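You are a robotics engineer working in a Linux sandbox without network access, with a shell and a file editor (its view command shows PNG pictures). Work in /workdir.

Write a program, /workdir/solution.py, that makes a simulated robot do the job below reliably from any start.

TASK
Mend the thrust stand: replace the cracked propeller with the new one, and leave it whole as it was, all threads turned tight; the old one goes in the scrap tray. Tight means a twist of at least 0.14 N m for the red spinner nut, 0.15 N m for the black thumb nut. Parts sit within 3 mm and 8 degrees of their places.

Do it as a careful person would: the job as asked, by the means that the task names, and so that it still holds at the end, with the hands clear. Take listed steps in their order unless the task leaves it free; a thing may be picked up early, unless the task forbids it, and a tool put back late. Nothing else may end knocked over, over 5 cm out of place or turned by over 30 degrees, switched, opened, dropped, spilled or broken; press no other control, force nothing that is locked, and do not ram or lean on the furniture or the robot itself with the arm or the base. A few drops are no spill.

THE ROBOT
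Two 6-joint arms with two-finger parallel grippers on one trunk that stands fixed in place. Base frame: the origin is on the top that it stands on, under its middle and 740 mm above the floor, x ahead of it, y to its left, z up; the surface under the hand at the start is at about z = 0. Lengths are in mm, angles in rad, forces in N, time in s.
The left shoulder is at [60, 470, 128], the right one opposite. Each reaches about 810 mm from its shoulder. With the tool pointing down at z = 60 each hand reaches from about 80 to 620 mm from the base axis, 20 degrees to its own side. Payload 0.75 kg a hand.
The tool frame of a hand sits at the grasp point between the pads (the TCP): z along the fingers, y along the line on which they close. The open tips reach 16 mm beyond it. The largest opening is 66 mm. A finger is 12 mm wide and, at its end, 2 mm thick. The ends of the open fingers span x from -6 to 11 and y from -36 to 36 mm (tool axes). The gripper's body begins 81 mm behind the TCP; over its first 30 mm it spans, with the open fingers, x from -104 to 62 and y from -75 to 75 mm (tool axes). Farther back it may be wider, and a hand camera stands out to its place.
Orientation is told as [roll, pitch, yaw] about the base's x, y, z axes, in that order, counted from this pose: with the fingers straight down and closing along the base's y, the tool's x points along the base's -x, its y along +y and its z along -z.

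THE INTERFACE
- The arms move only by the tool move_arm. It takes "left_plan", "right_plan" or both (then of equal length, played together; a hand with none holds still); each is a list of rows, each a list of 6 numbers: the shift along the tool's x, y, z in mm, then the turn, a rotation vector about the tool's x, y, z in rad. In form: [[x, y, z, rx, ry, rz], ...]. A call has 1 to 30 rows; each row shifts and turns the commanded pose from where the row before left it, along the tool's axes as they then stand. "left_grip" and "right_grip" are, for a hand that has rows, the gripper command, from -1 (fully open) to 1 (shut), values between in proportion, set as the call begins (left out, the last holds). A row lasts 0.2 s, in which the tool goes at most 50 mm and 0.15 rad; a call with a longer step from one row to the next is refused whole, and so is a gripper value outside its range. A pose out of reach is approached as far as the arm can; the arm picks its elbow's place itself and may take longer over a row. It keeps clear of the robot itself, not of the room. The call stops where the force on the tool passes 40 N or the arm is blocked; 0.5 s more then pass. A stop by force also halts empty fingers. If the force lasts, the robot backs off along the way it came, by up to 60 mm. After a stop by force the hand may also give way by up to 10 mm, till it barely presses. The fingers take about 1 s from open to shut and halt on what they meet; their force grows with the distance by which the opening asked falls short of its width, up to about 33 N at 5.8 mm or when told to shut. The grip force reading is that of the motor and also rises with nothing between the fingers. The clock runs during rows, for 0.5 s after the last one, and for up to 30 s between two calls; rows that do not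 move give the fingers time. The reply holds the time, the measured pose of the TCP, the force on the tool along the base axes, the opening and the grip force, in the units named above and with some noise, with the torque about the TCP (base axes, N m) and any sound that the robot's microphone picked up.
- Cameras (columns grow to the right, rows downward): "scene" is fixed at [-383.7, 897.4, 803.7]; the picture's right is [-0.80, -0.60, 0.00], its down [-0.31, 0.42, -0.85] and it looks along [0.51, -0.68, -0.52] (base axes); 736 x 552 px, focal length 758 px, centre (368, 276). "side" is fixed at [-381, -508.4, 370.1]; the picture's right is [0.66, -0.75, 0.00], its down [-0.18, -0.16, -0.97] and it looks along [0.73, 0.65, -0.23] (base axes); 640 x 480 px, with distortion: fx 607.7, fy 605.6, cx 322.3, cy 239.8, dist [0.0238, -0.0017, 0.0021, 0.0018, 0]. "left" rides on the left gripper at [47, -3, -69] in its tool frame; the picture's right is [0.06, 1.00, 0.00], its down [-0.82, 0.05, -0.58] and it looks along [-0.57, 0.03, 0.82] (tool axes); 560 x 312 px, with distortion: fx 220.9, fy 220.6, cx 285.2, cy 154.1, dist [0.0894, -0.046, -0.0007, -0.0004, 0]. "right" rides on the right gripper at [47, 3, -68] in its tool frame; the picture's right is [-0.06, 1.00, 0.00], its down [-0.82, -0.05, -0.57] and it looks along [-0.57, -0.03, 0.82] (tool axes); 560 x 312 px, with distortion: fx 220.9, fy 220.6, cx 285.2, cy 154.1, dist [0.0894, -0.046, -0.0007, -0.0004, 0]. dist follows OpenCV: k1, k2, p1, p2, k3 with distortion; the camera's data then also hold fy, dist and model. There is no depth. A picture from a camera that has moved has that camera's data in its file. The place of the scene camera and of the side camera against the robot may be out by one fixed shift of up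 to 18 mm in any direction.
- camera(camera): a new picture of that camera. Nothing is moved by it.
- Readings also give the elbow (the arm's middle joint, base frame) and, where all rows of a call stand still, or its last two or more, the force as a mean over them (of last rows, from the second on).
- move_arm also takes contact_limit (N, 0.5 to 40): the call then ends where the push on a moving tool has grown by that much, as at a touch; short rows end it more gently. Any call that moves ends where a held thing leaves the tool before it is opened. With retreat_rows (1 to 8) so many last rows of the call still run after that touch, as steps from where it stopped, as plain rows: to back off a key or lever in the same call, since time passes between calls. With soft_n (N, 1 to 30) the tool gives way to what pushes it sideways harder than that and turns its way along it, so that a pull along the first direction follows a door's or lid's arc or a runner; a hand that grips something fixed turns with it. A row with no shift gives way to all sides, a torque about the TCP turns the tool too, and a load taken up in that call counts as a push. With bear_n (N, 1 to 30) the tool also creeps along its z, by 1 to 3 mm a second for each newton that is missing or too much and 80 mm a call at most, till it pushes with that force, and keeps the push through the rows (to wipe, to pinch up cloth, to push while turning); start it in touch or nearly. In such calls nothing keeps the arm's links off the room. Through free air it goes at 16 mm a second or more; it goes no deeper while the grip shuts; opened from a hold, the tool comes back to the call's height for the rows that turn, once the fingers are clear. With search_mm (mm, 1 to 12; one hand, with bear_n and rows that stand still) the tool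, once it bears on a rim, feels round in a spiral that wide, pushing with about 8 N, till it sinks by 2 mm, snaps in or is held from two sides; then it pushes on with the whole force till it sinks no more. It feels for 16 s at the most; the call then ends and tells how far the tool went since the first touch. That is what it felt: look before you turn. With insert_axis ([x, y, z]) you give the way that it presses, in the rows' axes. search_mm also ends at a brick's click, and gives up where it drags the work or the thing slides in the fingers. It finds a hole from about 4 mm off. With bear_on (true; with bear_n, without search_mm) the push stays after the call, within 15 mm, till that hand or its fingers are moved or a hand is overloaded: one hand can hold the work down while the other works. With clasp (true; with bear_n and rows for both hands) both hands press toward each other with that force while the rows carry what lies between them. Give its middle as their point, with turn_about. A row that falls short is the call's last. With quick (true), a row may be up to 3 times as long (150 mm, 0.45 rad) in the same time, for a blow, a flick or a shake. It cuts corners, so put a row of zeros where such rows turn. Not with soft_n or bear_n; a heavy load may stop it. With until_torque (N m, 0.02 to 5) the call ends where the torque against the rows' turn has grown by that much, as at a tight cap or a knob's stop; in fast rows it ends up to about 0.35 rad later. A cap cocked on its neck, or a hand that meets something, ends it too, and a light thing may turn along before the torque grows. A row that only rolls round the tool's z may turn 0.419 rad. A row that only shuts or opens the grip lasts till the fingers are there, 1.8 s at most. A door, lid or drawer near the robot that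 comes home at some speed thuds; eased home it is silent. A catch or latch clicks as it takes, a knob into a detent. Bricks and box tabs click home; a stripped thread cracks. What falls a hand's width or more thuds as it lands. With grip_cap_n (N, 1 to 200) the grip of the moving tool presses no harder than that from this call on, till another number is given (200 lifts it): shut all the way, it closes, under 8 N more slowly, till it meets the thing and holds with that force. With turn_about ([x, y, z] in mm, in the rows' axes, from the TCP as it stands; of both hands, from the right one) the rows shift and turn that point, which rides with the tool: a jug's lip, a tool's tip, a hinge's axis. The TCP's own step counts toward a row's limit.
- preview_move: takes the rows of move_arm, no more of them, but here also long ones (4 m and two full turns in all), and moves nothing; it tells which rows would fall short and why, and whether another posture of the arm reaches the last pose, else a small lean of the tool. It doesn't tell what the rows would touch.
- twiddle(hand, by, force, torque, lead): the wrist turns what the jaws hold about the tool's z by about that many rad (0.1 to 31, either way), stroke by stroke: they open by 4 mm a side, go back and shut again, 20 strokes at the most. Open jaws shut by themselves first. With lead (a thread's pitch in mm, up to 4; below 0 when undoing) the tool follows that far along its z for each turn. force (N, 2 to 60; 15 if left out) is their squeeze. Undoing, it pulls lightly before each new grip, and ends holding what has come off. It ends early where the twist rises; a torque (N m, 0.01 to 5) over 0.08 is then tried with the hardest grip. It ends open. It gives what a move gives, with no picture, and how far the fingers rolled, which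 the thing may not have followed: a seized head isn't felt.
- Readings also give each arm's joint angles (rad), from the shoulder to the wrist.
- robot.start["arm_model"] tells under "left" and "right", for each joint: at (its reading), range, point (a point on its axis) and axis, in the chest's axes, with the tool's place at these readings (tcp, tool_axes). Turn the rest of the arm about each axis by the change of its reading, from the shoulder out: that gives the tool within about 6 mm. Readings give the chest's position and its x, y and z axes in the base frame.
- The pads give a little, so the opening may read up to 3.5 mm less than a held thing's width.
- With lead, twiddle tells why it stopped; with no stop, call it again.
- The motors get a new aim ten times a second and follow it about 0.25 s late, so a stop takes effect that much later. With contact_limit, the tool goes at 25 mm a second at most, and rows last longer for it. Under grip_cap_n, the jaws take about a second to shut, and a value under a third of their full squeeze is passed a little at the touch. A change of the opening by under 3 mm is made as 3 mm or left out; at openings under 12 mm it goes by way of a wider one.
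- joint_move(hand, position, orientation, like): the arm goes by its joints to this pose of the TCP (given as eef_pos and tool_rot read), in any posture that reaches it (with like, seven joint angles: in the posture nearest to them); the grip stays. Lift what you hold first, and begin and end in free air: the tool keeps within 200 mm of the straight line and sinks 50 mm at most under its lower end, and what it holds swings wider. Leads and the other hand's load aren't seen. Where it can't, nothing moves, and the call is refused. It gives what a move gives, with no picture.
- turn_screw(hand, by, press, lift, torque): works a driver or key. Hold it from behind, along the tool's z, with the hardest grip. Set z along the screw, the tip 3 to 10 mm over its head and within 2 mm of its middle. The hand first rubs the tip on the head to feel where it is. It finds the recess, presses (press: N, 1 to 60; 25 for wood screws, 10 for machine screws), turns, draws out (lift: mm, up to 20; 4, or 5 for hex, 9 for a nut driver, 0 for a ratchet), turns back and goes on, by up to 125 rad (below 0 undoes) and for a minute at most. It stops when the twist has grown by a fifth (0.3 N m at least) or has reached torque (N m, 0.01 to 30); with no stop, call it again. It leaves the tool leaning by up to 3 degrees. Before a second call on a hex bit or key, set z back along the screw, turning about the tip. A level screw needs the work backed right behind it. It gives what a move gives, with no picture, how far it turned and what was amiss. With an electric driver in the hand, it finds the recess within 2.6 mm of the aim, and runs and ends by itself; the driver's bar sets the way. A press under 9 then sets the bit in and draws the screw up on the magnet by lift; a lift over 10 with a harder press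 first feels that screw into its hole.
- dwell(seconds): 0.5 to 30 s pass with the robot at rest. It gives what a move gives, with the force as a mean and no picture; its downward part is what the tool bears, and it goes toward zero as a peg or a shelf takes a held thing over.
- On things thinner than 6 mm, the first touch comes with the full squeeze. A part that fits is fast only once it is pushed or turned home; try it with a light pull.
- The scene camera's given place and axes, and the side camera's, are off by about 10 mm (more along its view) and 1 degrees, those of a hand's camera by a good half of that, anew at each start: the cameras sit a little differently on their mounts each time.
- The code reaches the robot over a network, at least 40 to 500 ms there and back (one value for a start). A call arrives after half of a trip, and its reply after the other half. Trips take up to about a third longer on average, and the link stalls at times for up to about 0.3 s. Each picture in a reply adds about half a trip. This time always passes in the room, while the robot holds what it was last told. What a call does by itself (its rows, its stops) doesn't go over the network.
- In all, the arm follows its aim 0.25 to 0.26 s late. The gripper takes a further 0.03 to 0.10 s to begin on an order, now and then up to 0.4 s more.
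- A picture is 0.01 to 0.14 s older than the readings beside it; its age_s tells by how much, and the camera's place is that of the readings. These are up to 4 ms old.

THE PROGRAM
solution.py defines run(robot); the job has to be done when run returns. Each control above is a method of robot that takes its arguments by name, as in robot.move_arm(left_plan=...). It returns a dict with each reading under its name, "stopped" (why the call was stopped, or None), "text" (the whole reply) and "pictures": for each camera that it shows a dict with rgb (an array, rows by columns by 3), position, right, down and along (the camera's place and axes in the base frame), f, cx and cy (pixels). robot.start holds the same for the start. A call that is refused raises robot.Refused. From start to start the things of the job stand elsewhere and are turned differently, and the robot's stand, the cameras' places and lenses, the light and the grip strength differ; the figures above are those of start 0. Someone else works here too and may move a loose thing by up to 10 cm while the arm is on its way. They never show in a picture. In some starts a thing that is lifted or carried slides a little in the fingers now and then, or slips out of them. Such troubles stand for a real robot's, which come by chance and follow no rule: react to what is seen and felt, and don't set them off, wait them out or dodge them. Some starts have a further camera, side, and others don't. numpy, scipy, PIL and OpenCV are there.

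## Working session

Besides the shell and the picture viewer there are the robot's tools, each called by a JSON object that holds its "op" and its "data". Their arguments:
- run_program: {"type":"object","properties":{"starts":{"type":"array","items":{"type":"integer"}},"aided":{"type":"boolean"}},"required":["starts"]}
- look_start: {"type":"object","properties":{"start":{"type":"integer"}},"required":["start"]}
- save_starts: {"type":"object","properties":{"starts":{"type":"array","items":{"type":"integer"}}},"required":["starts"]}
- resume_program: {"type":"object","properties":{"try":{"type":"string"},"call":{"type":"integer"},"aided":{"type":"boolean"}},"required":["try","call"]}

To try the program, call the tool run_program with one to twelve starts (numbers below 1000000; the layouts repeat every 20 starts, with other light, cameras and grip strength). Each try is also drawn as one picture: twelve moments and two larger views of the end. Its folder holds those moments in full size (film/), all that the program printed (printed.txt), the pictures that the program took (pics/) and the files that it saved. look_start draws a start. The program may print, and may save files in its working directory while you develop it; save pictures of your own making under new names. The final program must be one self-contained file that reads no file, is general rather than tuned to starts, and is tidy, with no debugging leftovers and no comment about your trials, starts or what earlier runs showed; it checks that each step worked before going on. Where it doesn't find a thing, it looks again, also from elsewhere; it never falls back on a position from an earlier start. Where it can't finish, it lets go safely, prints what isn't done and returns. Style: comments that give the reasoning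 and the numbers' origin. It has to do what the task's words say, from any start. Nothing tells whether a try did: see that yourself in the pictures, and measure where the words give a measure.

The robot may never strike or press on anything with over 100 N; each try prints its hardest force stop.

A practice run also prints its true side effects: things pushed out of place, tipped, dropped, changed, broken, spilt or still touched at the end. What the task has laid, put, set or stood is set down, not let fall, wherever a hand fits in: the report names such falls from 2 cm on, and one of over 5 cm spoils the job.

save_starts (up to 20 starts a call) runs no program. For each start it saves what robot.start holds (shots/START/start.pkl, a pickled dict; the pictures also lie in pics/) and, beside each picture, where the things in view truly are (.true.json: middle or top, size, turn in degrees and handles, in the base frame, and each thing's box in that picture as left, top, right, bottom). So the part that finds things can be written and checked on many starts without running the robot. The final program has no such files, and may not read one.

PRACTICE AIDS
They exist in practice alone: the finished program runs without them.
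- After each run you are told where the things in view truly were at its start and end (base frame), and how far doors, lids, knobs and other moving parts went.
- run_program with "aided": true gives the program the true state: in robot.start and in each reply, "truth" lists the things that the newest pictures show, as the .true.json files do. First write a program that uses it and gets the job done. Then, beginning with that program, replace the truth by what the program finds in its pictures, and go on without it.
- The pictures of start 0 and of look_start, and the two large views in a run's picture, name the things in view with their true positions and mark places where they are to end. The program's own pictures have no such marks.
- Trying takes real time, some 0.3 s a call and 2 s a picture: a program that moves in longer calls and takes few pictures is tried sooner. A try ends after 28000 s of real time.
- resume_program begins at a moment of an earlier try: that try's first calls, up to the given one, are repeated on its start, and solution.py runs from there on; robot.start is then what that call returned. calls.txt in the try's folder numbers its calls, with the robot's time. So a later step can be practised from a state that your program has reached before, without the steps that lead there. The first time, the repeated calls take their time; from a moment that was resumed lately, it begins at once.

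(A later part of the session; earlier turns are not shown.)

```bash
cd /workdir/dev; rm -rf src_v8; cp -r src src_v8; python mk.py final; awk 'length>120{print FILENAME": "FNR": "length}' ../solution.py; python -m pyflakes ../solution.py 2>&1 | head -3; wc -l ../solution.py; python mk.py; awk '/def with_room/,/def pick_up/' src/e_job.py
```

```text
python3.13: No module named pyflakes
1394 ../solution.py
    def with_room(self, part, view, tools):
        """Those of the tool poses at which the hand has room; the freest and least turned first."""
        def cost(tool):
            tips = placed(tool, box((0, 8), (-28, -22, 22, 28), (16,))) * (1, 1, 0)
            cramped = max(4 - self.clearance(part, tool), 0)
            return .15 * abs(yaw_of(tool)) + tilt_of(tool) + cramped / 10 - view.shows("table", tips).mean()

        for tool in sorted(tools, key=cost):
            # The outlines of the hand and of the columns are together some 5 mm too wide.
            if self.clearance(part, tool) > -5 and part.arm.can_come_down_on(tool):
                yield tool

    def choose_grip(self, part, view):
        """The tool's pose for taking a loose part, in the part's frame."""
        if part.kind.period:  # its shape leaves no choice
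            return inv(part.pose) @ self.grip_pose(part)
        if tilt_of(part.pose) < .1:
            tools = [self.grip_pose(part, k * np.pi / 8, lean) for k in range(-4, 5) for lean in (0, -.35, .35)]
        else:
            # The hand leans a toppled part's way now, and the other way to stand it up. It may
            # also swing about the part's axis, until the lower fingertip nears the table.
            tools = [moved(self.grip_pose(part, yaw_of(part.pose) + yaw, sense * lean),
                           np.r_[0, 0, 0, swing * part.pose[:3, 2]], part.pose[:3, 3])
                     for yaw, sense in ((0, -1), (np.pi, 1)) for lean in (.15, .3, .45) for swing in (0, -.28, .28)]
        tool = next(self.with_room(part, view, tools), None)
        if tool is None:
            raise GiveUp(f"the {part.name} lies where the hand cannot get at it")
        return inv(part.pose) @ tool

    def pick_up(self, part):
```

{"op": "run_program", "data": {"starts": [174,175,176,177,178,179,181,182,184,185,186,187]}}

```text
start 174: the program ran to its end; ended at 1086 s after 744 calls; force stops 0; side effects: none; picture: runs/047_start174/film.png
truly, at the start (base frame, mm): new propeller middle [315.0, -375.0, 23.0], turned -86.0 degrees; propeller washer middle [315.0, -100.0, 65.0], turned -90.0 degrees; yellow wire guard middle [315.0, -100.0, 77.0], turned -90.0 degrees; red spinner nut middle [315.0, -100.0, 82.0], turned -90.0 degrees; black thumb nut middle [315.0, 12.0, 83.0], turned -90.0 degrees; black thumb nut middle [315.0, -212.0, 83.0], turned -90.0 degrees; cracked propeller middle [315.0, -100.0, 55.0], turned -90.0 degrees; scrap top [213.0, 219.0, 4.0], turned -101.0 degrees; thrust stand leaflet middle [602.0, -96.0, 133.0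], turned -107.0 degrees; scrap tray middle [213.0, 219.0, 14.0], turned -101.0 degrees; bench power supply middle [400.0, -620.0, 45.0], turned -90.0 degrees
truly, at the end (base frame, mm): new propeller middle [315.0, -100.0, 55.0], turned -90.0 degrees; propeller washer middle [315.0, -101.0, 65.0], turned -90.0 degrees; yellow wire guard middle [314.0, -100.0, 77.0], turned -90.0 degrees; red spinner nut middle [315.0, -100.0, 82.0], turned -114.0 degrees; black thumb nut middle [315.0, 12.0, 83.0], turned -34.0 degrees; black thumb nut middle [315.0, -212.0, 83.0], turned -153.0 degrees; cracked propeller middle [213.0, 221.0, 9.0], turned -100.0 degrees; scrap top [213.0, 219.0, 4.0], turned -101.0 degrees; scrap tray middle [213.0, 219.0, 14.0], turned -101.0 degrees; bench power supply middle [400.0, -620.0, 45.0], turned -90.0 degrees
The propeller is replaced and all three nuts are tight.
end 744 1085.6 real 2269

start 175: the program ran to its end; ended at 1110 s after 739 calls; force stops 0; side effects: none; picture: runs/047_start175/film.png
truly, at the start (base frame, mm): new propeller middle [265.0, -375.0, 23.0], turned -86.0 degrees; propeller washer middle [265.0, -100.0, 65.0], turned -90.0 degrees; yellow wire guard middle [265.0, -100.0, 77.0], turned -90.0 degrees; red spinner nut middle [265.0, -100.0, 82.0], turned -90.0 degrees; black thumb nut middle [265.0, 12.0, 83.0], turned -90.0 degrees; black thumb nut middle [265.0, -212.0, 83.0], turned -90.0 degrees; cracked propeller middle [265.0, -100.0, 55.0], turned -90.0 degrees; scrap top [223.0, 196.0, 4.0], turned -86.0 degrees; thrust stand leaflet middle [595.0, -121.0, 133.0], turned -84.0 degrees; scrap tray middle [223.0, 196.0, 14.0], turned -86.0 degrees; bench power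 supply middle [350.0, -620.0, 45.0], turned -90.0 degrees
truly, at the end (base frame, mm): new propeller middle [265.0, -101.0, 55.0], turned -90.0 degrees; propeller washer middle [265.0, -100.0, 65.0], turned -91.0 degrees; yellow wire guard middle [266.0, -100.0, 77.0], turned -90.0 degrees; red spinner nut middle [265.0, -100.0, 82.0], turned -115.0 degrees; black thumb nut middle [265.0, 12.0, 83.0], turned -38.0 degrees; black thumb nut middle [265.0, -212.0, 83.0], turned -124.0 degrees; cracked propeller middle [226.0, 196.0, 9.0], turned -85.0 degrees; scrap top [223.0, 196.0, 4.0], turned -86.0 degrees; scrap tray middle [223.0, 196.0, 14.0], turned -86.0 degrees; bench power supply middle [350.0, -620.0, 45.0], turned -90.0 degrees; thrust stand leaflet middle [595.0, -121.0, 133.0], turned -84.0 degrees
The propeller is replaced and all three nuts are tight.
end 739 1109.6 real 2328

start 176: the program ran to its end; ended at 1135 s after 740 calls; force stops 0; side effects: none; picture: runs/047_start176/film.png
truly, at the start (base frame, mm): new propeller middle [265.0, -325.0, 23.0], turned -86.0 degrees; propeller washer middle [265.0, -50.0, 65.0], turned -90.0 degrees; yellow wire guard middle [265.0, -50.0, 77.0], turned -90.0 degrees; red spinner nut middle [265.0, -50.0, 82.0], turned -90.0 degrees; black thumb nut middle [265.0, 62.0, 83.0], turned -90.0 degrees; black thumb nut middle [265.0, -162.0, 83.0], turned -90.0 degrees; cracked propeller middle [265.0, -50.0, 55.0], turned -90.0 degrees; scrap top [192.0, 234.0, 4.0], turned -100.0 degrees; thrust stand leaflet middle [542.0, 61.0, 133.0], turned -98.0 degrees; scrap tray middle [192.0, 234.0, 14.0], turned -100.0 degrees; bench power supply middle [350.0, -570.0, 45.0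], turned -90.0 degrees
truly, at the end (base frame, mm): new propeller middle [265.0, -50.0, 55.0], turned -90.0 degrees; propeller washer middle [265.0, -50.0, 65.0], turned -90.0 degrees; yellow wire guard middle [264.0, -50.0, 77.0], turned -90.0 degrees; red spinner nut middle [265.0, -50.0, 82.0], turned -114.0 degrees; black thumb nut middle [265.0, 62.0, 83.0], turned -34.0 degrees; black thumb nut middle [265.0, -162.0, 83.0], turned -161.0 degrees; cracked propeller middle [193.0, 237.0, 9.0], turned -99.0 degrees; scrap top [192.0, 234.0, 4.0], turned -100.0 degrees; scrap tray middle [192.0, 234.0, 14.0], turned -100.0 degrees; bench power supply middle [350.0, -570.0, 45.0], turned -90.0 degrees; thrust stand leaflet middle [542.0, 61.0, 133.0], turned -98.0 degrees
The propeller is replaced and all three nuts are tight.
end 740 1135.2 real 2389

start 177: the program ran to its end; ended at 1189 s after 735 calls; force stops 0; side effects: none; picture: runs/047_start177/film.png
truly, at the start (base frame, mm): new propeller middle [315.0, -325.0, 23.0], turned -86.0 degrees; propeller washer middle [315.0, -50.0, 65.0], turned -90.0 degrees; yellow wire guard middle [315.0, -50.0, 77.0], turned -90.0 degrees; red spinner nut middle [315.0, -50.0, 82.0], turned -90.0 degrees; black thumb nut middle [315.0, 62.0, 83.0], turned -90.0 degrees; black thumb nut middle [315.0, -162.0, 83.0], turned -90.0 degrees; cracked propeller middle [315.0, -50.0, 55.0], turned -90.0 degrees; scrap top [439.0, 240.0, 4.0], turned -112.0 degrees; scrap tray middle [439.0, 240.0, 14.0], turned -112.0 degrees; thrust stand leaflet middle [574.0, -154.0, 133.0], turned -96.0 degrees
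truly, at the end (base frame, mm): new propeller middle [316.0, -50.0, 55.0], turned -90.0 degrees; propeller washer middle [315.0, -51.0, 65.0], turned -90.0 degrees; yellow wire guard middle [315.0, -50.0, 77.0], turned -90.0 degrees; red spinner nut middle [315.0, -50.0, 82.0], turned -113.0 degrees; black thumb nut middle [315.0, 62.0, 83.0], turned -29.0 degrees; black thumb nut middle [315.0, -162.0, 83.0], turned -147.0 degrees; cracked propeller middle [441.0, 235.0, 9.0], turned -111.0 degrees; scrap top [439.0, 240.0, 4.0], turned -112.0 degrees; scrap tray middle [439.0, 240.0, 14.0], turned -112.0 degrees; bench power supply middle [400.0, -570.0, 45.0], turned -90.0 degrees; thrust stand leaflet middle [574.0, -154.0, 133.0], turned -96.0 degrees
The propeller is replaced and all three nuts are tight.
end 735 1189.2 real 2513

start 178: the program ran to its end; ended at 1344 s after 743 calls; force stops 0; side effects: none; picture: runs/047_start178/film.png
truly, at the start (base frame, mm): new propeller middle [315.0, -375.0, 23.0], turned -86.0 degrees; propeller washer middle [315.0, -100.0, 65.0], turned -90.0 degrees; yellow wire guard middle [315.0, -100.0, 77.0], turned -90.0 degrees; red spinner nut middle [315.0, -100.0, 82.0], turned -90.0 degrees; black thumb nut middle [315.0, 12.0, 83.0], turned -90.0 degrees; black thumb nut middle [315.0, -212.0, 83.0], turned -90.0 degrees; cracked propeller middle [315.0, -100.0, 55.0], turned -90.0 degrees; scrap top [192.0, 217.0, 4.0], turned -76.0 degrees; thrust stand leaflet middle [624.0, -94.0, 133.0], turned -102.0 degrees; scrap tray middle [192.0, 217.0, 14.0], turned -76.0 degrees
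truly, at the end (base frame, mm): new propeller middle [314.0, -100.0, 55.0], turned -90.0 degrees; propeller washer middle [315.0, -100.0, 65.0], turned -91.0 degrees; yellow wire guard middle [315.0, -100.0, 77.0], turned -90.0 degrees; red spinner nut middle [315.0, -100.0, 82.0], turned -115.0 degrees; black thumb nut middle [315.0, 12.0, 83.0], turned -34.0 degrees; black thumb nut middle [315.0, -212.0, 83.0], turned -147.0 degrees; cracked propeller middle [197.0, 215.0, 9.0], turned -75.0 degrees; scrap top [192.0, 217.0, 4.0], turned -76.0 degrees; scrap tray middle [192.0, 217.0, 14.0], turned -76.0 degrees; bench power supply middle [400.0, -620.0, 45.0], turned -90.0 degrees
The propeller is replaced and all three nuts are tight.
end 743 1344.2 real 2748

start 179: the program ran to its end; ended at 869 s after 498 calls; force stops 0; side effects: none; picture: runs/047_start179/film.png
truly, at the start (base frame, mm): new propeller middle [315.0, -275.0, 23.0], turned -86.0 degrees; propeller washer middle [315.0, 0.0, 65.0], turned -90.0 degrees; yellow wire guard middle [315.0, 0.0, 77.0], turned -90.0 degrees; red spinner nut middle [315.0, 0.0, 82.0], turned -90.0 degrees; black thumb nut middle [315.0, 112.0, 83.0], turned -90.0 degrees; black thumb nut middle [315.0, -112.0, 83.0], turned -90.0 degrees; cracked propeller middle [315.0, 0.0, 55.0], turned -90.0 degrees; scrap top [339.0, 234.0, 4.0], turned 10.0 degrees; scrap tray middle [339.0, 234.0, 14.0], turned 10.0 degrees; thrust stand leaflet middle [643.0, 20.0, 133.0], turned -87.0 degrees
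truly, at the end (base frame, mm): new propeller middle [315.0, 0.0, 55.0], turned -83.0 degrees; propeller washer middle [217.0, -81.0, 5.0], turned -90.0 degrees; yellow wire guard middle [75.0, -221.0, 41.0], turned -91.0 degrees; red spinner nut middle [184.0, -26.0, 13.0], turned -114.0 degrees; black thumb nut middle [193.0, 142.0, 9.0], turned -3.0 degrees; black thumb nut middle [212.0, -150.0, 9.0], turned -115.0 degrees; cracked propeller middle [339.0, 233.0, 9.0], turned 9.0 degrees; scrap top [339.0, 234.0, 4.0], turned 10.0 degrees; scrap tray middle [339.0, 234.0, 14.0], turned 10.0 degrees; bench power supply middle [400.0, -520.0, 45.0], turned -90.0 degrees
new propeller: it is not on the shaft
new propeller: it is no longer where it was seen
new propeller: it is no longer where it was seen
new propeller: it is no longer where it was seen
new propeller: it is no longer where it was seen
new propeller: it is no longer where it was seen
Stopped: the new propeller failed 6 times
Not done: put the new propeller on; put the washer on; put the spinner nut on; put the guard on; put the left thumb nut on; put the right thumb nut on
end 498 868.8 real 1675

start 181: the program ran to its end; ended at 1194 s after 767 calls; force stops 0; side effects: none; picture: runs/047_start181/film.png
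truly, at the start (base frame, mm): new propeller middle [315.0, -375.0, 23.0], turned -86.0 degrees; propeller washer middle [315.0, -100.0, 65.0], turned -90.0 degrees; yellow wire guard middle [315.0, -100.0, 77.0], turned -90.0 degrees; red spinner nut middle [315.0, -100.0, 82.0], turned -90.0 degrees; black thumb nut middle [315.0, 12.0, 83.0], turned -90.0 degrees; black thumb nut middle [315.0, -212.0, 83.0], turned -90.0 degrees; cracked propeller middle [315.0, -100.0, 55.0], turned -90.0 degrees; scrap top [229.0, 219.0, 4.0], turned -83.0 degrees; thrust stand leaflet middle [558.0, -150.0, 133.0], turned -94.0 degrees; scrap tray middle [229.0, 219.0, 14.0], turned -83.0 degrees; bench power supply middle [400.0, -620.0, 45.0], turned -90.0 degrees
truly, at the end (base frame, mm): new propeller middle [315.0, -100.0, 55.0], turned -90.0 degrees; propeller washer middle [315.0, -100.0, 65.0], turned -90.0 degrees; yellow wire guard middle [315.0, -100.0, 77.0], turned -90.0 degrees; red spinner nut middle [315.0, -100.0, 82.0], turned -114.0 degrees; black thumb nut middle [315.0, 12.0, 83.0], turned -31.0 degrees; black thumb nut middle [315.0, -212.0, 83.0], turned -146.0 degrees; cracked propeller middle [230.0, 218.0, 9.0], turned -82.0 degrees; scrap top [229.0, 219.0, 4.0], turned -83.0 degrees; scrap tray middle [229.0, 219.0, 14.0], turned -83.0 degrees; bench power supply middle [400.0, -620.0, 45.0], turned -90.0 degrees; thrust stand leaflet middle [558.0, -150.0, 133.0], turned -94.0 degrees
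right thumb nut: it is no longer where it was seen
The propeller is replaced and all three nuts are tight.
end 767 1193.6 real 2541

start 182: the program ran to its end; ended at 1200 s after 729 calls; force stops 0; side effects: none; picture: runs/047_start182/film.png
truly, at the start (base frame, mm): new propeller middle [265.0, -325.0, 23.0], turned -86.0 degrees; propeller washer middle [265.0, -50.0, 65.0], turned -90.0 degrees; yellow wire guard middle [265.0, -50.0, 77.0], turned -90.0 degrees; red spinner nut middle [265.0, -50.0, 82.0], turned -90.0 degrees; black thumb nut middle [265.0, 62.0, 83.0], turned -90.0 degrees; black thumb nut middle [265.0, -162.0, 83.0], turned -90.0 degrees; cracked propeller middle [265.0, -50.0, 55.0], turned -90.0 degrees; scrap top [173.0, 258.0, 4.0], turned -70.0 degrees; scrap tray middle [173.0, 258.0, 14.0], turned -70.0 degrees; thrust stand leaflet middle [576.0, -44.0, 133.0], turned -103.0 degrees; bench power supply middle [350.0, -570.0, 45.0], turned -90.0 degrees
truly, at the end (base frame, mm): new propeller middle [265.0, -50.0, 55.0], turned -90.0 degrees; propeller washer middle [265.0, -50.0, 65.0], turned -92.0 degrees; yellow wire guard middle [265.0, -50.0, 77.0], turned -90.0 degrees; red spinner nut middle [265.0, -50.0, 82.0], turned -113.0 degrees; black thumb nut middle [265.0, 62.0, 83.0], turned -37.0 degrees; black thumb nut middle [265.0, -162.0, 83.0], turned -142.0 degrees; cracked propeller middle [179.0, 257.0, 9.0], turned -69.0 degrees; scrap top [173.0, 258.0, 4.0], turned -70.0 degrees; scrap tray middle [173.0, 258.0, 14.0], turned -70.0 degrees; bench power supply middle [350.0, -570.0, 45.0], turned -90.0 degrees
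The propeller is replaced and all three nuts are tight.
end 729 1200.2 real 2699

start 184: the program ran to its end; ended at 1155 s after 738 calls; force stops 0; side effects: none; picture: runs/047_start184/film.png
truly, at the start (base frame, mm): new propeller middle [315.0, -275.0, 23.0], turned -86.0 degrees; propeller washer middle [315.0, 0.0, 65.0], turned -90.0 degrees; yellow wire guard middle [315.0, 0.0, 77.0], turned -90.0 degrees; red spinner nut middle [315.0, 0.0, 82.0], turned -90.0 degrees; black thumb nut middle [315.0, 112.0, 83.0], turned -90.0 degrees; black thumb nut middle [315.0, -112.0, 83.0], turned -90.0 degrees; cracked propeller middle [315.0, 0.0, 55.0], turned -90.0 degrees; scrap top [297.0, 233.0, 4.0], turned -164.0 degrees; scrap tray middle [297.0, 233.0, 14.0], turned -164.0 degrees; thrust stand leaflet middle [578.0, 90.0, 133.0], turned -100.0 degrees
truly, at the end (base frame, mm): new propeller middle [315.0, 0.0, 55.0], turned -90.0 degrees; propeller washer middle [315.0, 0.0, 65.0], turned -89.0 degrees; yellow wire guard middle [315.0, 1.0, 77.0], turned -90.0 degrees; red spinner nut middle [315.0, 0.0, 82.0], turned -115.0 degrees; black thumb nut middle [315.0, 112.0, 83.0], turned -10.0 degrees; black thumb nut middle [315.0, -112.0, 83.0], turned -140.0 degrees; cracked propeller middle [300.0, 234.0, 9.0], turned 17.0 degrees; scrap top [297.0, 233.0, 4.0], turned -164.0 degrees; scrap tray middle [297.0, 233.0, 14.0], turned -164.0 degrees; bench power supply middle [400.0, -520.0, 45.0], turned -90.0 degrees; thrust stand leaflet middle [578.0, 90.0, 133.0], turned -100.0 degrees
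The propeller is replaced and all three nuts are tight.
end 738 1154.7 real 2384

start 185: the program ran to its end; ended at 1237 s after 757 calls; force stops 0; side effects: none; picture: runs/047_start185/film.png
truly, at the start (base frame, mm): new propeller middle [265.0, -325.0, 23.0], turned -86.0 degrees; propeller washer middle [265.0, -50.0, 65.0], turned -90.0 degrees; yellow wire guard middle [265.0, -50.0, 77.0], turned -90.0 degrees; red spinner nut middle [265.0, -50.0, 82.0], turned -90.0 degrees; black thumb nut middle [265.0, 62.0, 83.0], turned -90.0 degrees; black thumb nut middle [265.0, -162.0, 83.0], turned -90.0 degrees; cracked propeller middle [265.0, -50.0, 55.0], turned -90.0 degrees; scrap top [318.0, 227.0, 4.0], turned -67.0 degrees; scrap tray middle [318.0, 227.0, 14.0], turned -67.0 degrees; thrust stand leaflet middle [586.0, -52.0, 133.0], turned -88.0 degrees; bench power supply middle [350.0, -570.0, 45.0], turned -90.0 degrees
truly, at the end (base frame, mm): new propeller middle [265.0, -50.0, 55.0], turned -90.0 degrees; propeller washer middle [265.0, -50.0, 65.0], turned -90.0 degrees; yellow wire guard middle [264.0, -49.0, 77.0], turned -90.0 degrees; red spinner nut middle [265.0, -50.0, 82.0], turned -136.0 degrees; black thumb nut middle [265.0, 62.0, 83.0], turned -35.0 degrees; black thumb nut middle [265.0, -162.0, 83.0], turned -160.0 degrees; cracked propeller middle [319.0, 223.0, 9.0], turned -68.0 degrees; scrap top [318.0, 227.0, 4.0], turned -67.0 degrees; scrap tray middle [318.0, 227.0, 14.0], turned -67.0 degrees; bench power supply middle [350.0, -570.0, 45.0], turned -90.0 degrees
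The propeller is replaced and all three nuts are tight.
end 757 1236.7 real 2782

start 186: the program ran to its end; ended at 1134 s after 756 calls; force stops 0; side effects: none; picture: runs/047_start186/film.png
truly, at the start (base frame, mm): new propeller middle [265.0, -375.0, 23.0], turned -86.0 degrees; propeller washer middle [265.0, -100.0, 65.0], turned -90.0 degrees; yellow wire guard middle [265.0, -100.0, 77.0], turned -90.0 degrees; red spinner nut middle [265.0, -100.0, 82.0], turned -90.0 degrees; black thumb nut middle [265.0, 12.0, 83.0], turned -90.0 degrees; black thumb nut middle [265.0, -212.0, 83.0], turned -90.0 degrees; cracked propeller middle [265.0, -100.0, 55.0], turned -90.0 degrees; scrap top [346.0, 206.0, 4.0], turned -123.0 degrees; scrap tray middle [346.0, 206.0, 14.0], turned -123.0 degrees; thrust stand leaflet middle [601.0, -33.0, 133.0], turned -95.0 degrees; bench power supply middle [350.0, -620.0, 45.0], turned -90.0 degrees
truly, at the end (base frame, mm): new propeller middle [265.0, -100.0, 55.0], turned -90.0 degrees; propeller washer middle [265.0, -100.0, 65.0], turned -90.0 degrees; yellow wire guard middle [264.0, -101.0, 77.0], turned -90.0 degrees; red spinner nut middle [265.0, -100.0, 82.0], turned -116.0 degrees; black thumb nut middle [265.0, 12.0, 83.0], turned -80.0 degrees; black thumb nut middle [265.0, -212.0, 83.0], turned -125.0 degrees; cracked propeller middle [340.0, 198.0, 9.0], turned -123.0 degrees; scrap top [346.0, 206.0, 4.0], turned -123.0 degrees; scrap tray middle [346.0, 206.0, 14.0], turned -123.0 degrees; bench power supply middle [350.0, -620.0, 45.0], turned -90.0 degrees
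The propeller is replaced and all three nuts are tight.
end 756 1134.0 real 2561

start 187: the program ran to its end; ended at 1180 s after 771 calls; force stops 0; side effects: none; picture: runs/047_start187/film.png
truly, at the start (base frame, mm): new propeller middle [265.0, -375.0, 23.0], turned -86.0 degrees; propeller washer middle [265.0, -100.0, 65.0], turned -90.0 degrees; yellow wire guard middle [265.0, -100.0, 77.0], turned -90.0 degrees; red spinner nut middle [265.0, -100.0, 82.0], turned -90.0 degrees; black thumb nut middle [265.0, 12.0, 83.0], turned -90.0 degrees; black thumb nut middle [265.0, -212.0, 83.0], turned -90.0 degrees; cracked propeller middle [265.0, -100.0, 55.0], turned -90.0 degrees; scrap top [350.0, 184.0, 4.0], turned -90.0 degrees; thrust stand leaflet middle [598.0, -234.0, 133.0], turned -91.0 degrees; scrap tray middle [350.0, 184.0, 14.0], turned -90.0 degrees; bench power supply middle [350.0, -620.0, 45.0], turned -90.0 degrees
truly, at the end (base frame, mm): new propeller middle [265.0, -99.0, 55.0], turned -90.0 degrees; propeller washer middle [265.0, -99.0, 65.0], turned -110.0 degrees; yellow wire guard middle [266.0, -100.0, 77.0], turned -90.0 degrees; red spinner nut middle [265.0, -100.0, 82.0], turned -113.0 degrees; black thumb nut middle [265.0, 12.0, 83.0], turned -42.0 degrees; black thumb nut middle [265.0, -212.0, 83.0], turned -141.0 degrees; cracked propeller middle [349.0, 185.0, 9.0], turned -90.0 degrees; scrap tray middle [350.0, 184.0, 14.0], turned -90.0 degrees; bench power supply middle [350.0, -620.0, 45.0], turned -90.0 degrees; thrust stand leaflet middle [598.0, -234.0, 133.0], turned -91.0 degrees
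washer: it is no longer where it was seen
The propeller is replaced and all three nuts are tight.
end 771 1179.8 real 2696
```

```bash
cd /workdir; ls runs | tail -15; cat runs/047_start179/dbg.txt | tail -70; cat runs/047_start179/printed.txt | tail
```

```text
044_start169
045_start169
046_start169
047_start174
047_start175
047_start176
047_start177
047_start178
047_start179
047_start181
047_start182
047_start184
047_start185
047_start186
047_start187
[482 830]    measure [317.8  15.5  19.2   0.   -0.1   8.3] hits 59 share 0.21
[482 830]    measure [316.6  24.7  17.9  -0.   -0.    8.4] hits 34 share 0.12
[482 830]    measure [320.5  -9.3  17.7   0.   -0.    6.6] hits 49 share 0.17
[482 830]    measure [321.   13.1  -0.   -0.   -0.    6.4] hits 50 share 0.17
[482 830]    measure [320.6   3.7   0.2   0.   -0.    4.8] hits 76 share 0.26
[482 830]    measure [320.1  22.6   0.2  -0.   -0.    8.4] hits 39 share 0.13
[482 830]    measure [322.  -10.2  -0.2   0.   -0.    4.6] hits 46 share 0.16
[482 830]    measure [339.4  13.6  17.8  -0.   -0.   25.1] hits 15 share 0.05
[483 834]       go r [313.   16.8 230.    0.  -25.8   0. ] e [-0.9  0.3  1. ] [ 0.3 -0.1  0.2] F [1.3, 6.1, 1.7] w 66.0 
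[484 834]    measure [ 601.  -231.2   18.     0.     0.   -38.4] hits 0 share 0.00
[484 834]    measure [ 597.  -219.2   18.     0.     0.   -44.2] hits 0 share 0.00
[484 834]    measure [ 561.  -203.2   18.     0.     0.   -15.5] hits 0 share 0.00
[484 834]    measure [565.  188.8  18.    0.    0.   13.1] hits 0 share 0.00
[484 834]    measure [ 581.  -215.2    0.     0.     0.   -15.5] hits 0 share 0.00
[484 834]    measure [589.  200.8   0.    0.    0.   18.9] hits 0 share 0.00
[484 834]    measure [573.  196.8   0.    0.    0.    7.4] hits 0 share 0.00
[484 834]    measure [ 605.  -167.2    0.     0.     0.    81.9] hits 0 share 0.00
[484 834]    measure [342.3  16.8  18.    0.    0.   21.5] hits 0 share 0.00
[485 838]       go r [313.   16.8 230.    0.   25.8   0. ] e [0.8 0.5 0.2] [ 16.4 -10.5  -0.1] F [0.3, 0.1, 0.3] w 66.0 
[486 838]    measure [314.1   2.9  18.6   0.   -0.    5.3] hits 82 share 0.31
[486 838]    measure [311.8  14.9  18.2  -0.   -0.    6.2] hits 72 share 0.27
[486 838]    measure [315.3  -7.4  17.9   0.   -0.    5.3] hits 59 share 0.23
[486 838]    measure [308.8  42.3  18.4  -0.    0.    5.9] hits 43 share 0.15
[486 838]    measure [315.6   2.5   0.3   0.   -0.    4.5] hits 76 share 0.29
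[486 838]    measure [314.6  15.5  -0.1  -0.   -0.    5.3] hits 59 share 0.22
[486 838]    measure [312.4  21.5   0.1  -0.   -0.    6.3] hits 45 share 0.17
[486 838]    measure [309.3  45.6   0.2  -0.    0.    7.4] hits 41 share 0.14
[486 838]    measure [336.3  13.   17.7   0.   -0.   25. ] hits 13 share 0.05
[487 844]       go r [ 130.  -240.   240.     0.    34.4    0. ] e [-1.1 -1.5  1.7] [ 0.8 -0.8  0.1] F [1.2, 2.0, 1.2] w 66.0 
[488 844]    measure [ 126.  -416.    18.     0.     0.   -84.3] hits 0 share 0.00
[488 844]    measure [115.  -85.6  18.2  -0.    0.   23. ] hits 7 share 0.14
[488 844]    measure [126.  -96.   18.    0.    0.   76.2] hits 0 share 0.00
[488 844]    measure [ 118.  -428.    18.     0.     0.   -21.2] hits 0 share 0.00
[488 844]    measure [ 122.  -424.     0.     0.     0.   -84.3] hits 0 share 0.00
[488 844]    measure [ 118. -436.    0.    0.    0.  -27.] hits 0 share 0.00
[488 844]    measure [122.  -92.    0.    0.    0.   76.2] hits 0 share 0.00
[488 844]    measure [110.7 -83.9   0.   -0.    0.   20. ] hits 2 share 0.05
[488 844]    measure [342.3  16.8  18.    0.    0.   21.5] hits 0 share 0.00
[489 848]       go r [ 170.  -260.   180.     0.    22.9    0. ] e [-0.3 -0.8  1.1] [ 0.5  0.1 -0. ] F [0.1, 0.5, 0.9] w 66.0 
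[490 848]    measure [ 214.  -424.    18.     0.     0.   -84.3] hits 0 share 0.00
[490 848]    measure [ 214.  -436.    18.     0.     0.   -32.7] hits 0 share 0.00
[490 848]    measure [ 194.  -124.    18.     0.     0.    13.1] hits 0 share 0.00
[490 848]    measure [ 210.  -116.    18.     0.     0.    24.6] hits 0 share 0.00
[490 848]    measure [ 214.  -432.     0.     0.     0.   -84.3] hits 0 share 0.00
[490 848]    measure [ 202.  -436.     0.     0.     0.   -21.2] hits 0 share 0.00
[490 848]    measure [ 202.  -116.     0.     0.     0.    18.9] hits 0 share 0.00
[490 848]    measure [ 214.  -116.     0.     0.     0.    70.4] hits 0 share 0.00
[490 848]    measure [342.3  16.8  18.    0.    0.   21.5] hits 0 share 0.00
[491 852]       go r [ 150.  -130.   240.     0.    17.2    0. ] e [ 0.3 -1.6 -2. ] [-0.6  0.2 -0.1] F [-0.6, -3.3, -1.4] w 66.0 
[492 852]    measure [337.4 -92.2  18.6  -0.   -0.   -8.5] hits 15 share 0.05
[492 852]    measure [344.9  35.1  17.9  -0.   -0.   -6.5] hits 20 share 0.29
[492 852]    measure [342.2  14.4  16.7  -0.   -0.    1.5] hits 44 share 0.37
[492 852]    measure [331.5   9.9  17.6  -0.   -0.   10.3] hits 58 share 0.46
[492 852]    measure [366.4  39.7   0.3  -0.   -0.  -13.7] hits 15 share 0.20
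[492 852]    measure [348.2 -76.3   0.9  -0.   -0.   -9.2] hits 35 share 0.12
[492 852]    measure [363.3  21.7  -1.   -0.   -0.   -6.6] hits 25 share 0.16
[492 852]    measure [355.   14.1   0.5  -0.   -0.    1.8] hits 51 share 0.29
[492 852]    measure [335.8  17.1  16.3   0.   -0.   18.9] hits 6 share 0.06
[492 852] found new propeller [331.5   9.9  17.6   0.    0.   10.3] 
[492 852] GRIP new propeller [331.5   9.9  35.1   0.    0.  100.3] clear -13
[493 859]       go r [331.5   9.9  95.1   0.    0.  100.3] e [-0.7  1.9 -1.6] [-0.3  0.2  0. ] F [1.8, 1.4, 9.3] w 33.2 
[494 861]       go r [331.5   9.9  67.1   0.    0.  100.3] e [-0.5  1.6 26.8] [ 1.5 -0.5  0.2] F [-3.8, -6.7, 23.5] w 34.0 
[495 861]    measure [331.   11.6  17.9  -0.    0.   10.3] hits 15 share 0.06
[495 861]    measure [331.4   5.4  17.2   0.   -0.   10.4] hits 18 share 0.08
[495 861]    confirm new propeller False 
[495 861] PRINT new propeller: it is no longer where it was seen
[495 861] PRINT Stopped: the new propeller failed 6 times
[495 861] PRINT Not done: put the new propeller on; put the washer on; put the spinner nut on; put the guard on; put the left thumb nut on; put the right thumb nut on
[497 864]       go r [333.   11.  121.5  -0.6  -1.2 100.3] e [1.  0.4 4.5] [-0.1 -0.2 -0.3] F [-2.8, -3.9, -0.7] w 40.1 
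[498 869]       go r [ 220. -340.  200.    0.    0.    0.] e [-0.2  1.  -0.8] [0.6 0.2 0. ] F [1.2, 1.7, 1.7] w 40.1 
new propeller: it is not on the shaft
new propeller: it is no longer where it was seen
new propeller: it is no longer where it was seen
new propeller: it is no longer where it was seen
new propeller: it is no longer where it was seen
new propeller: it is no longer where it was seen
Stopped: the new propeller failed 6 times
Not done: put the new propeller on; put the washer on; put the spinner nut on; put the guard on; put the left thumb nut on; put the right thumb nut on
end 498 868.8 real 1675
```

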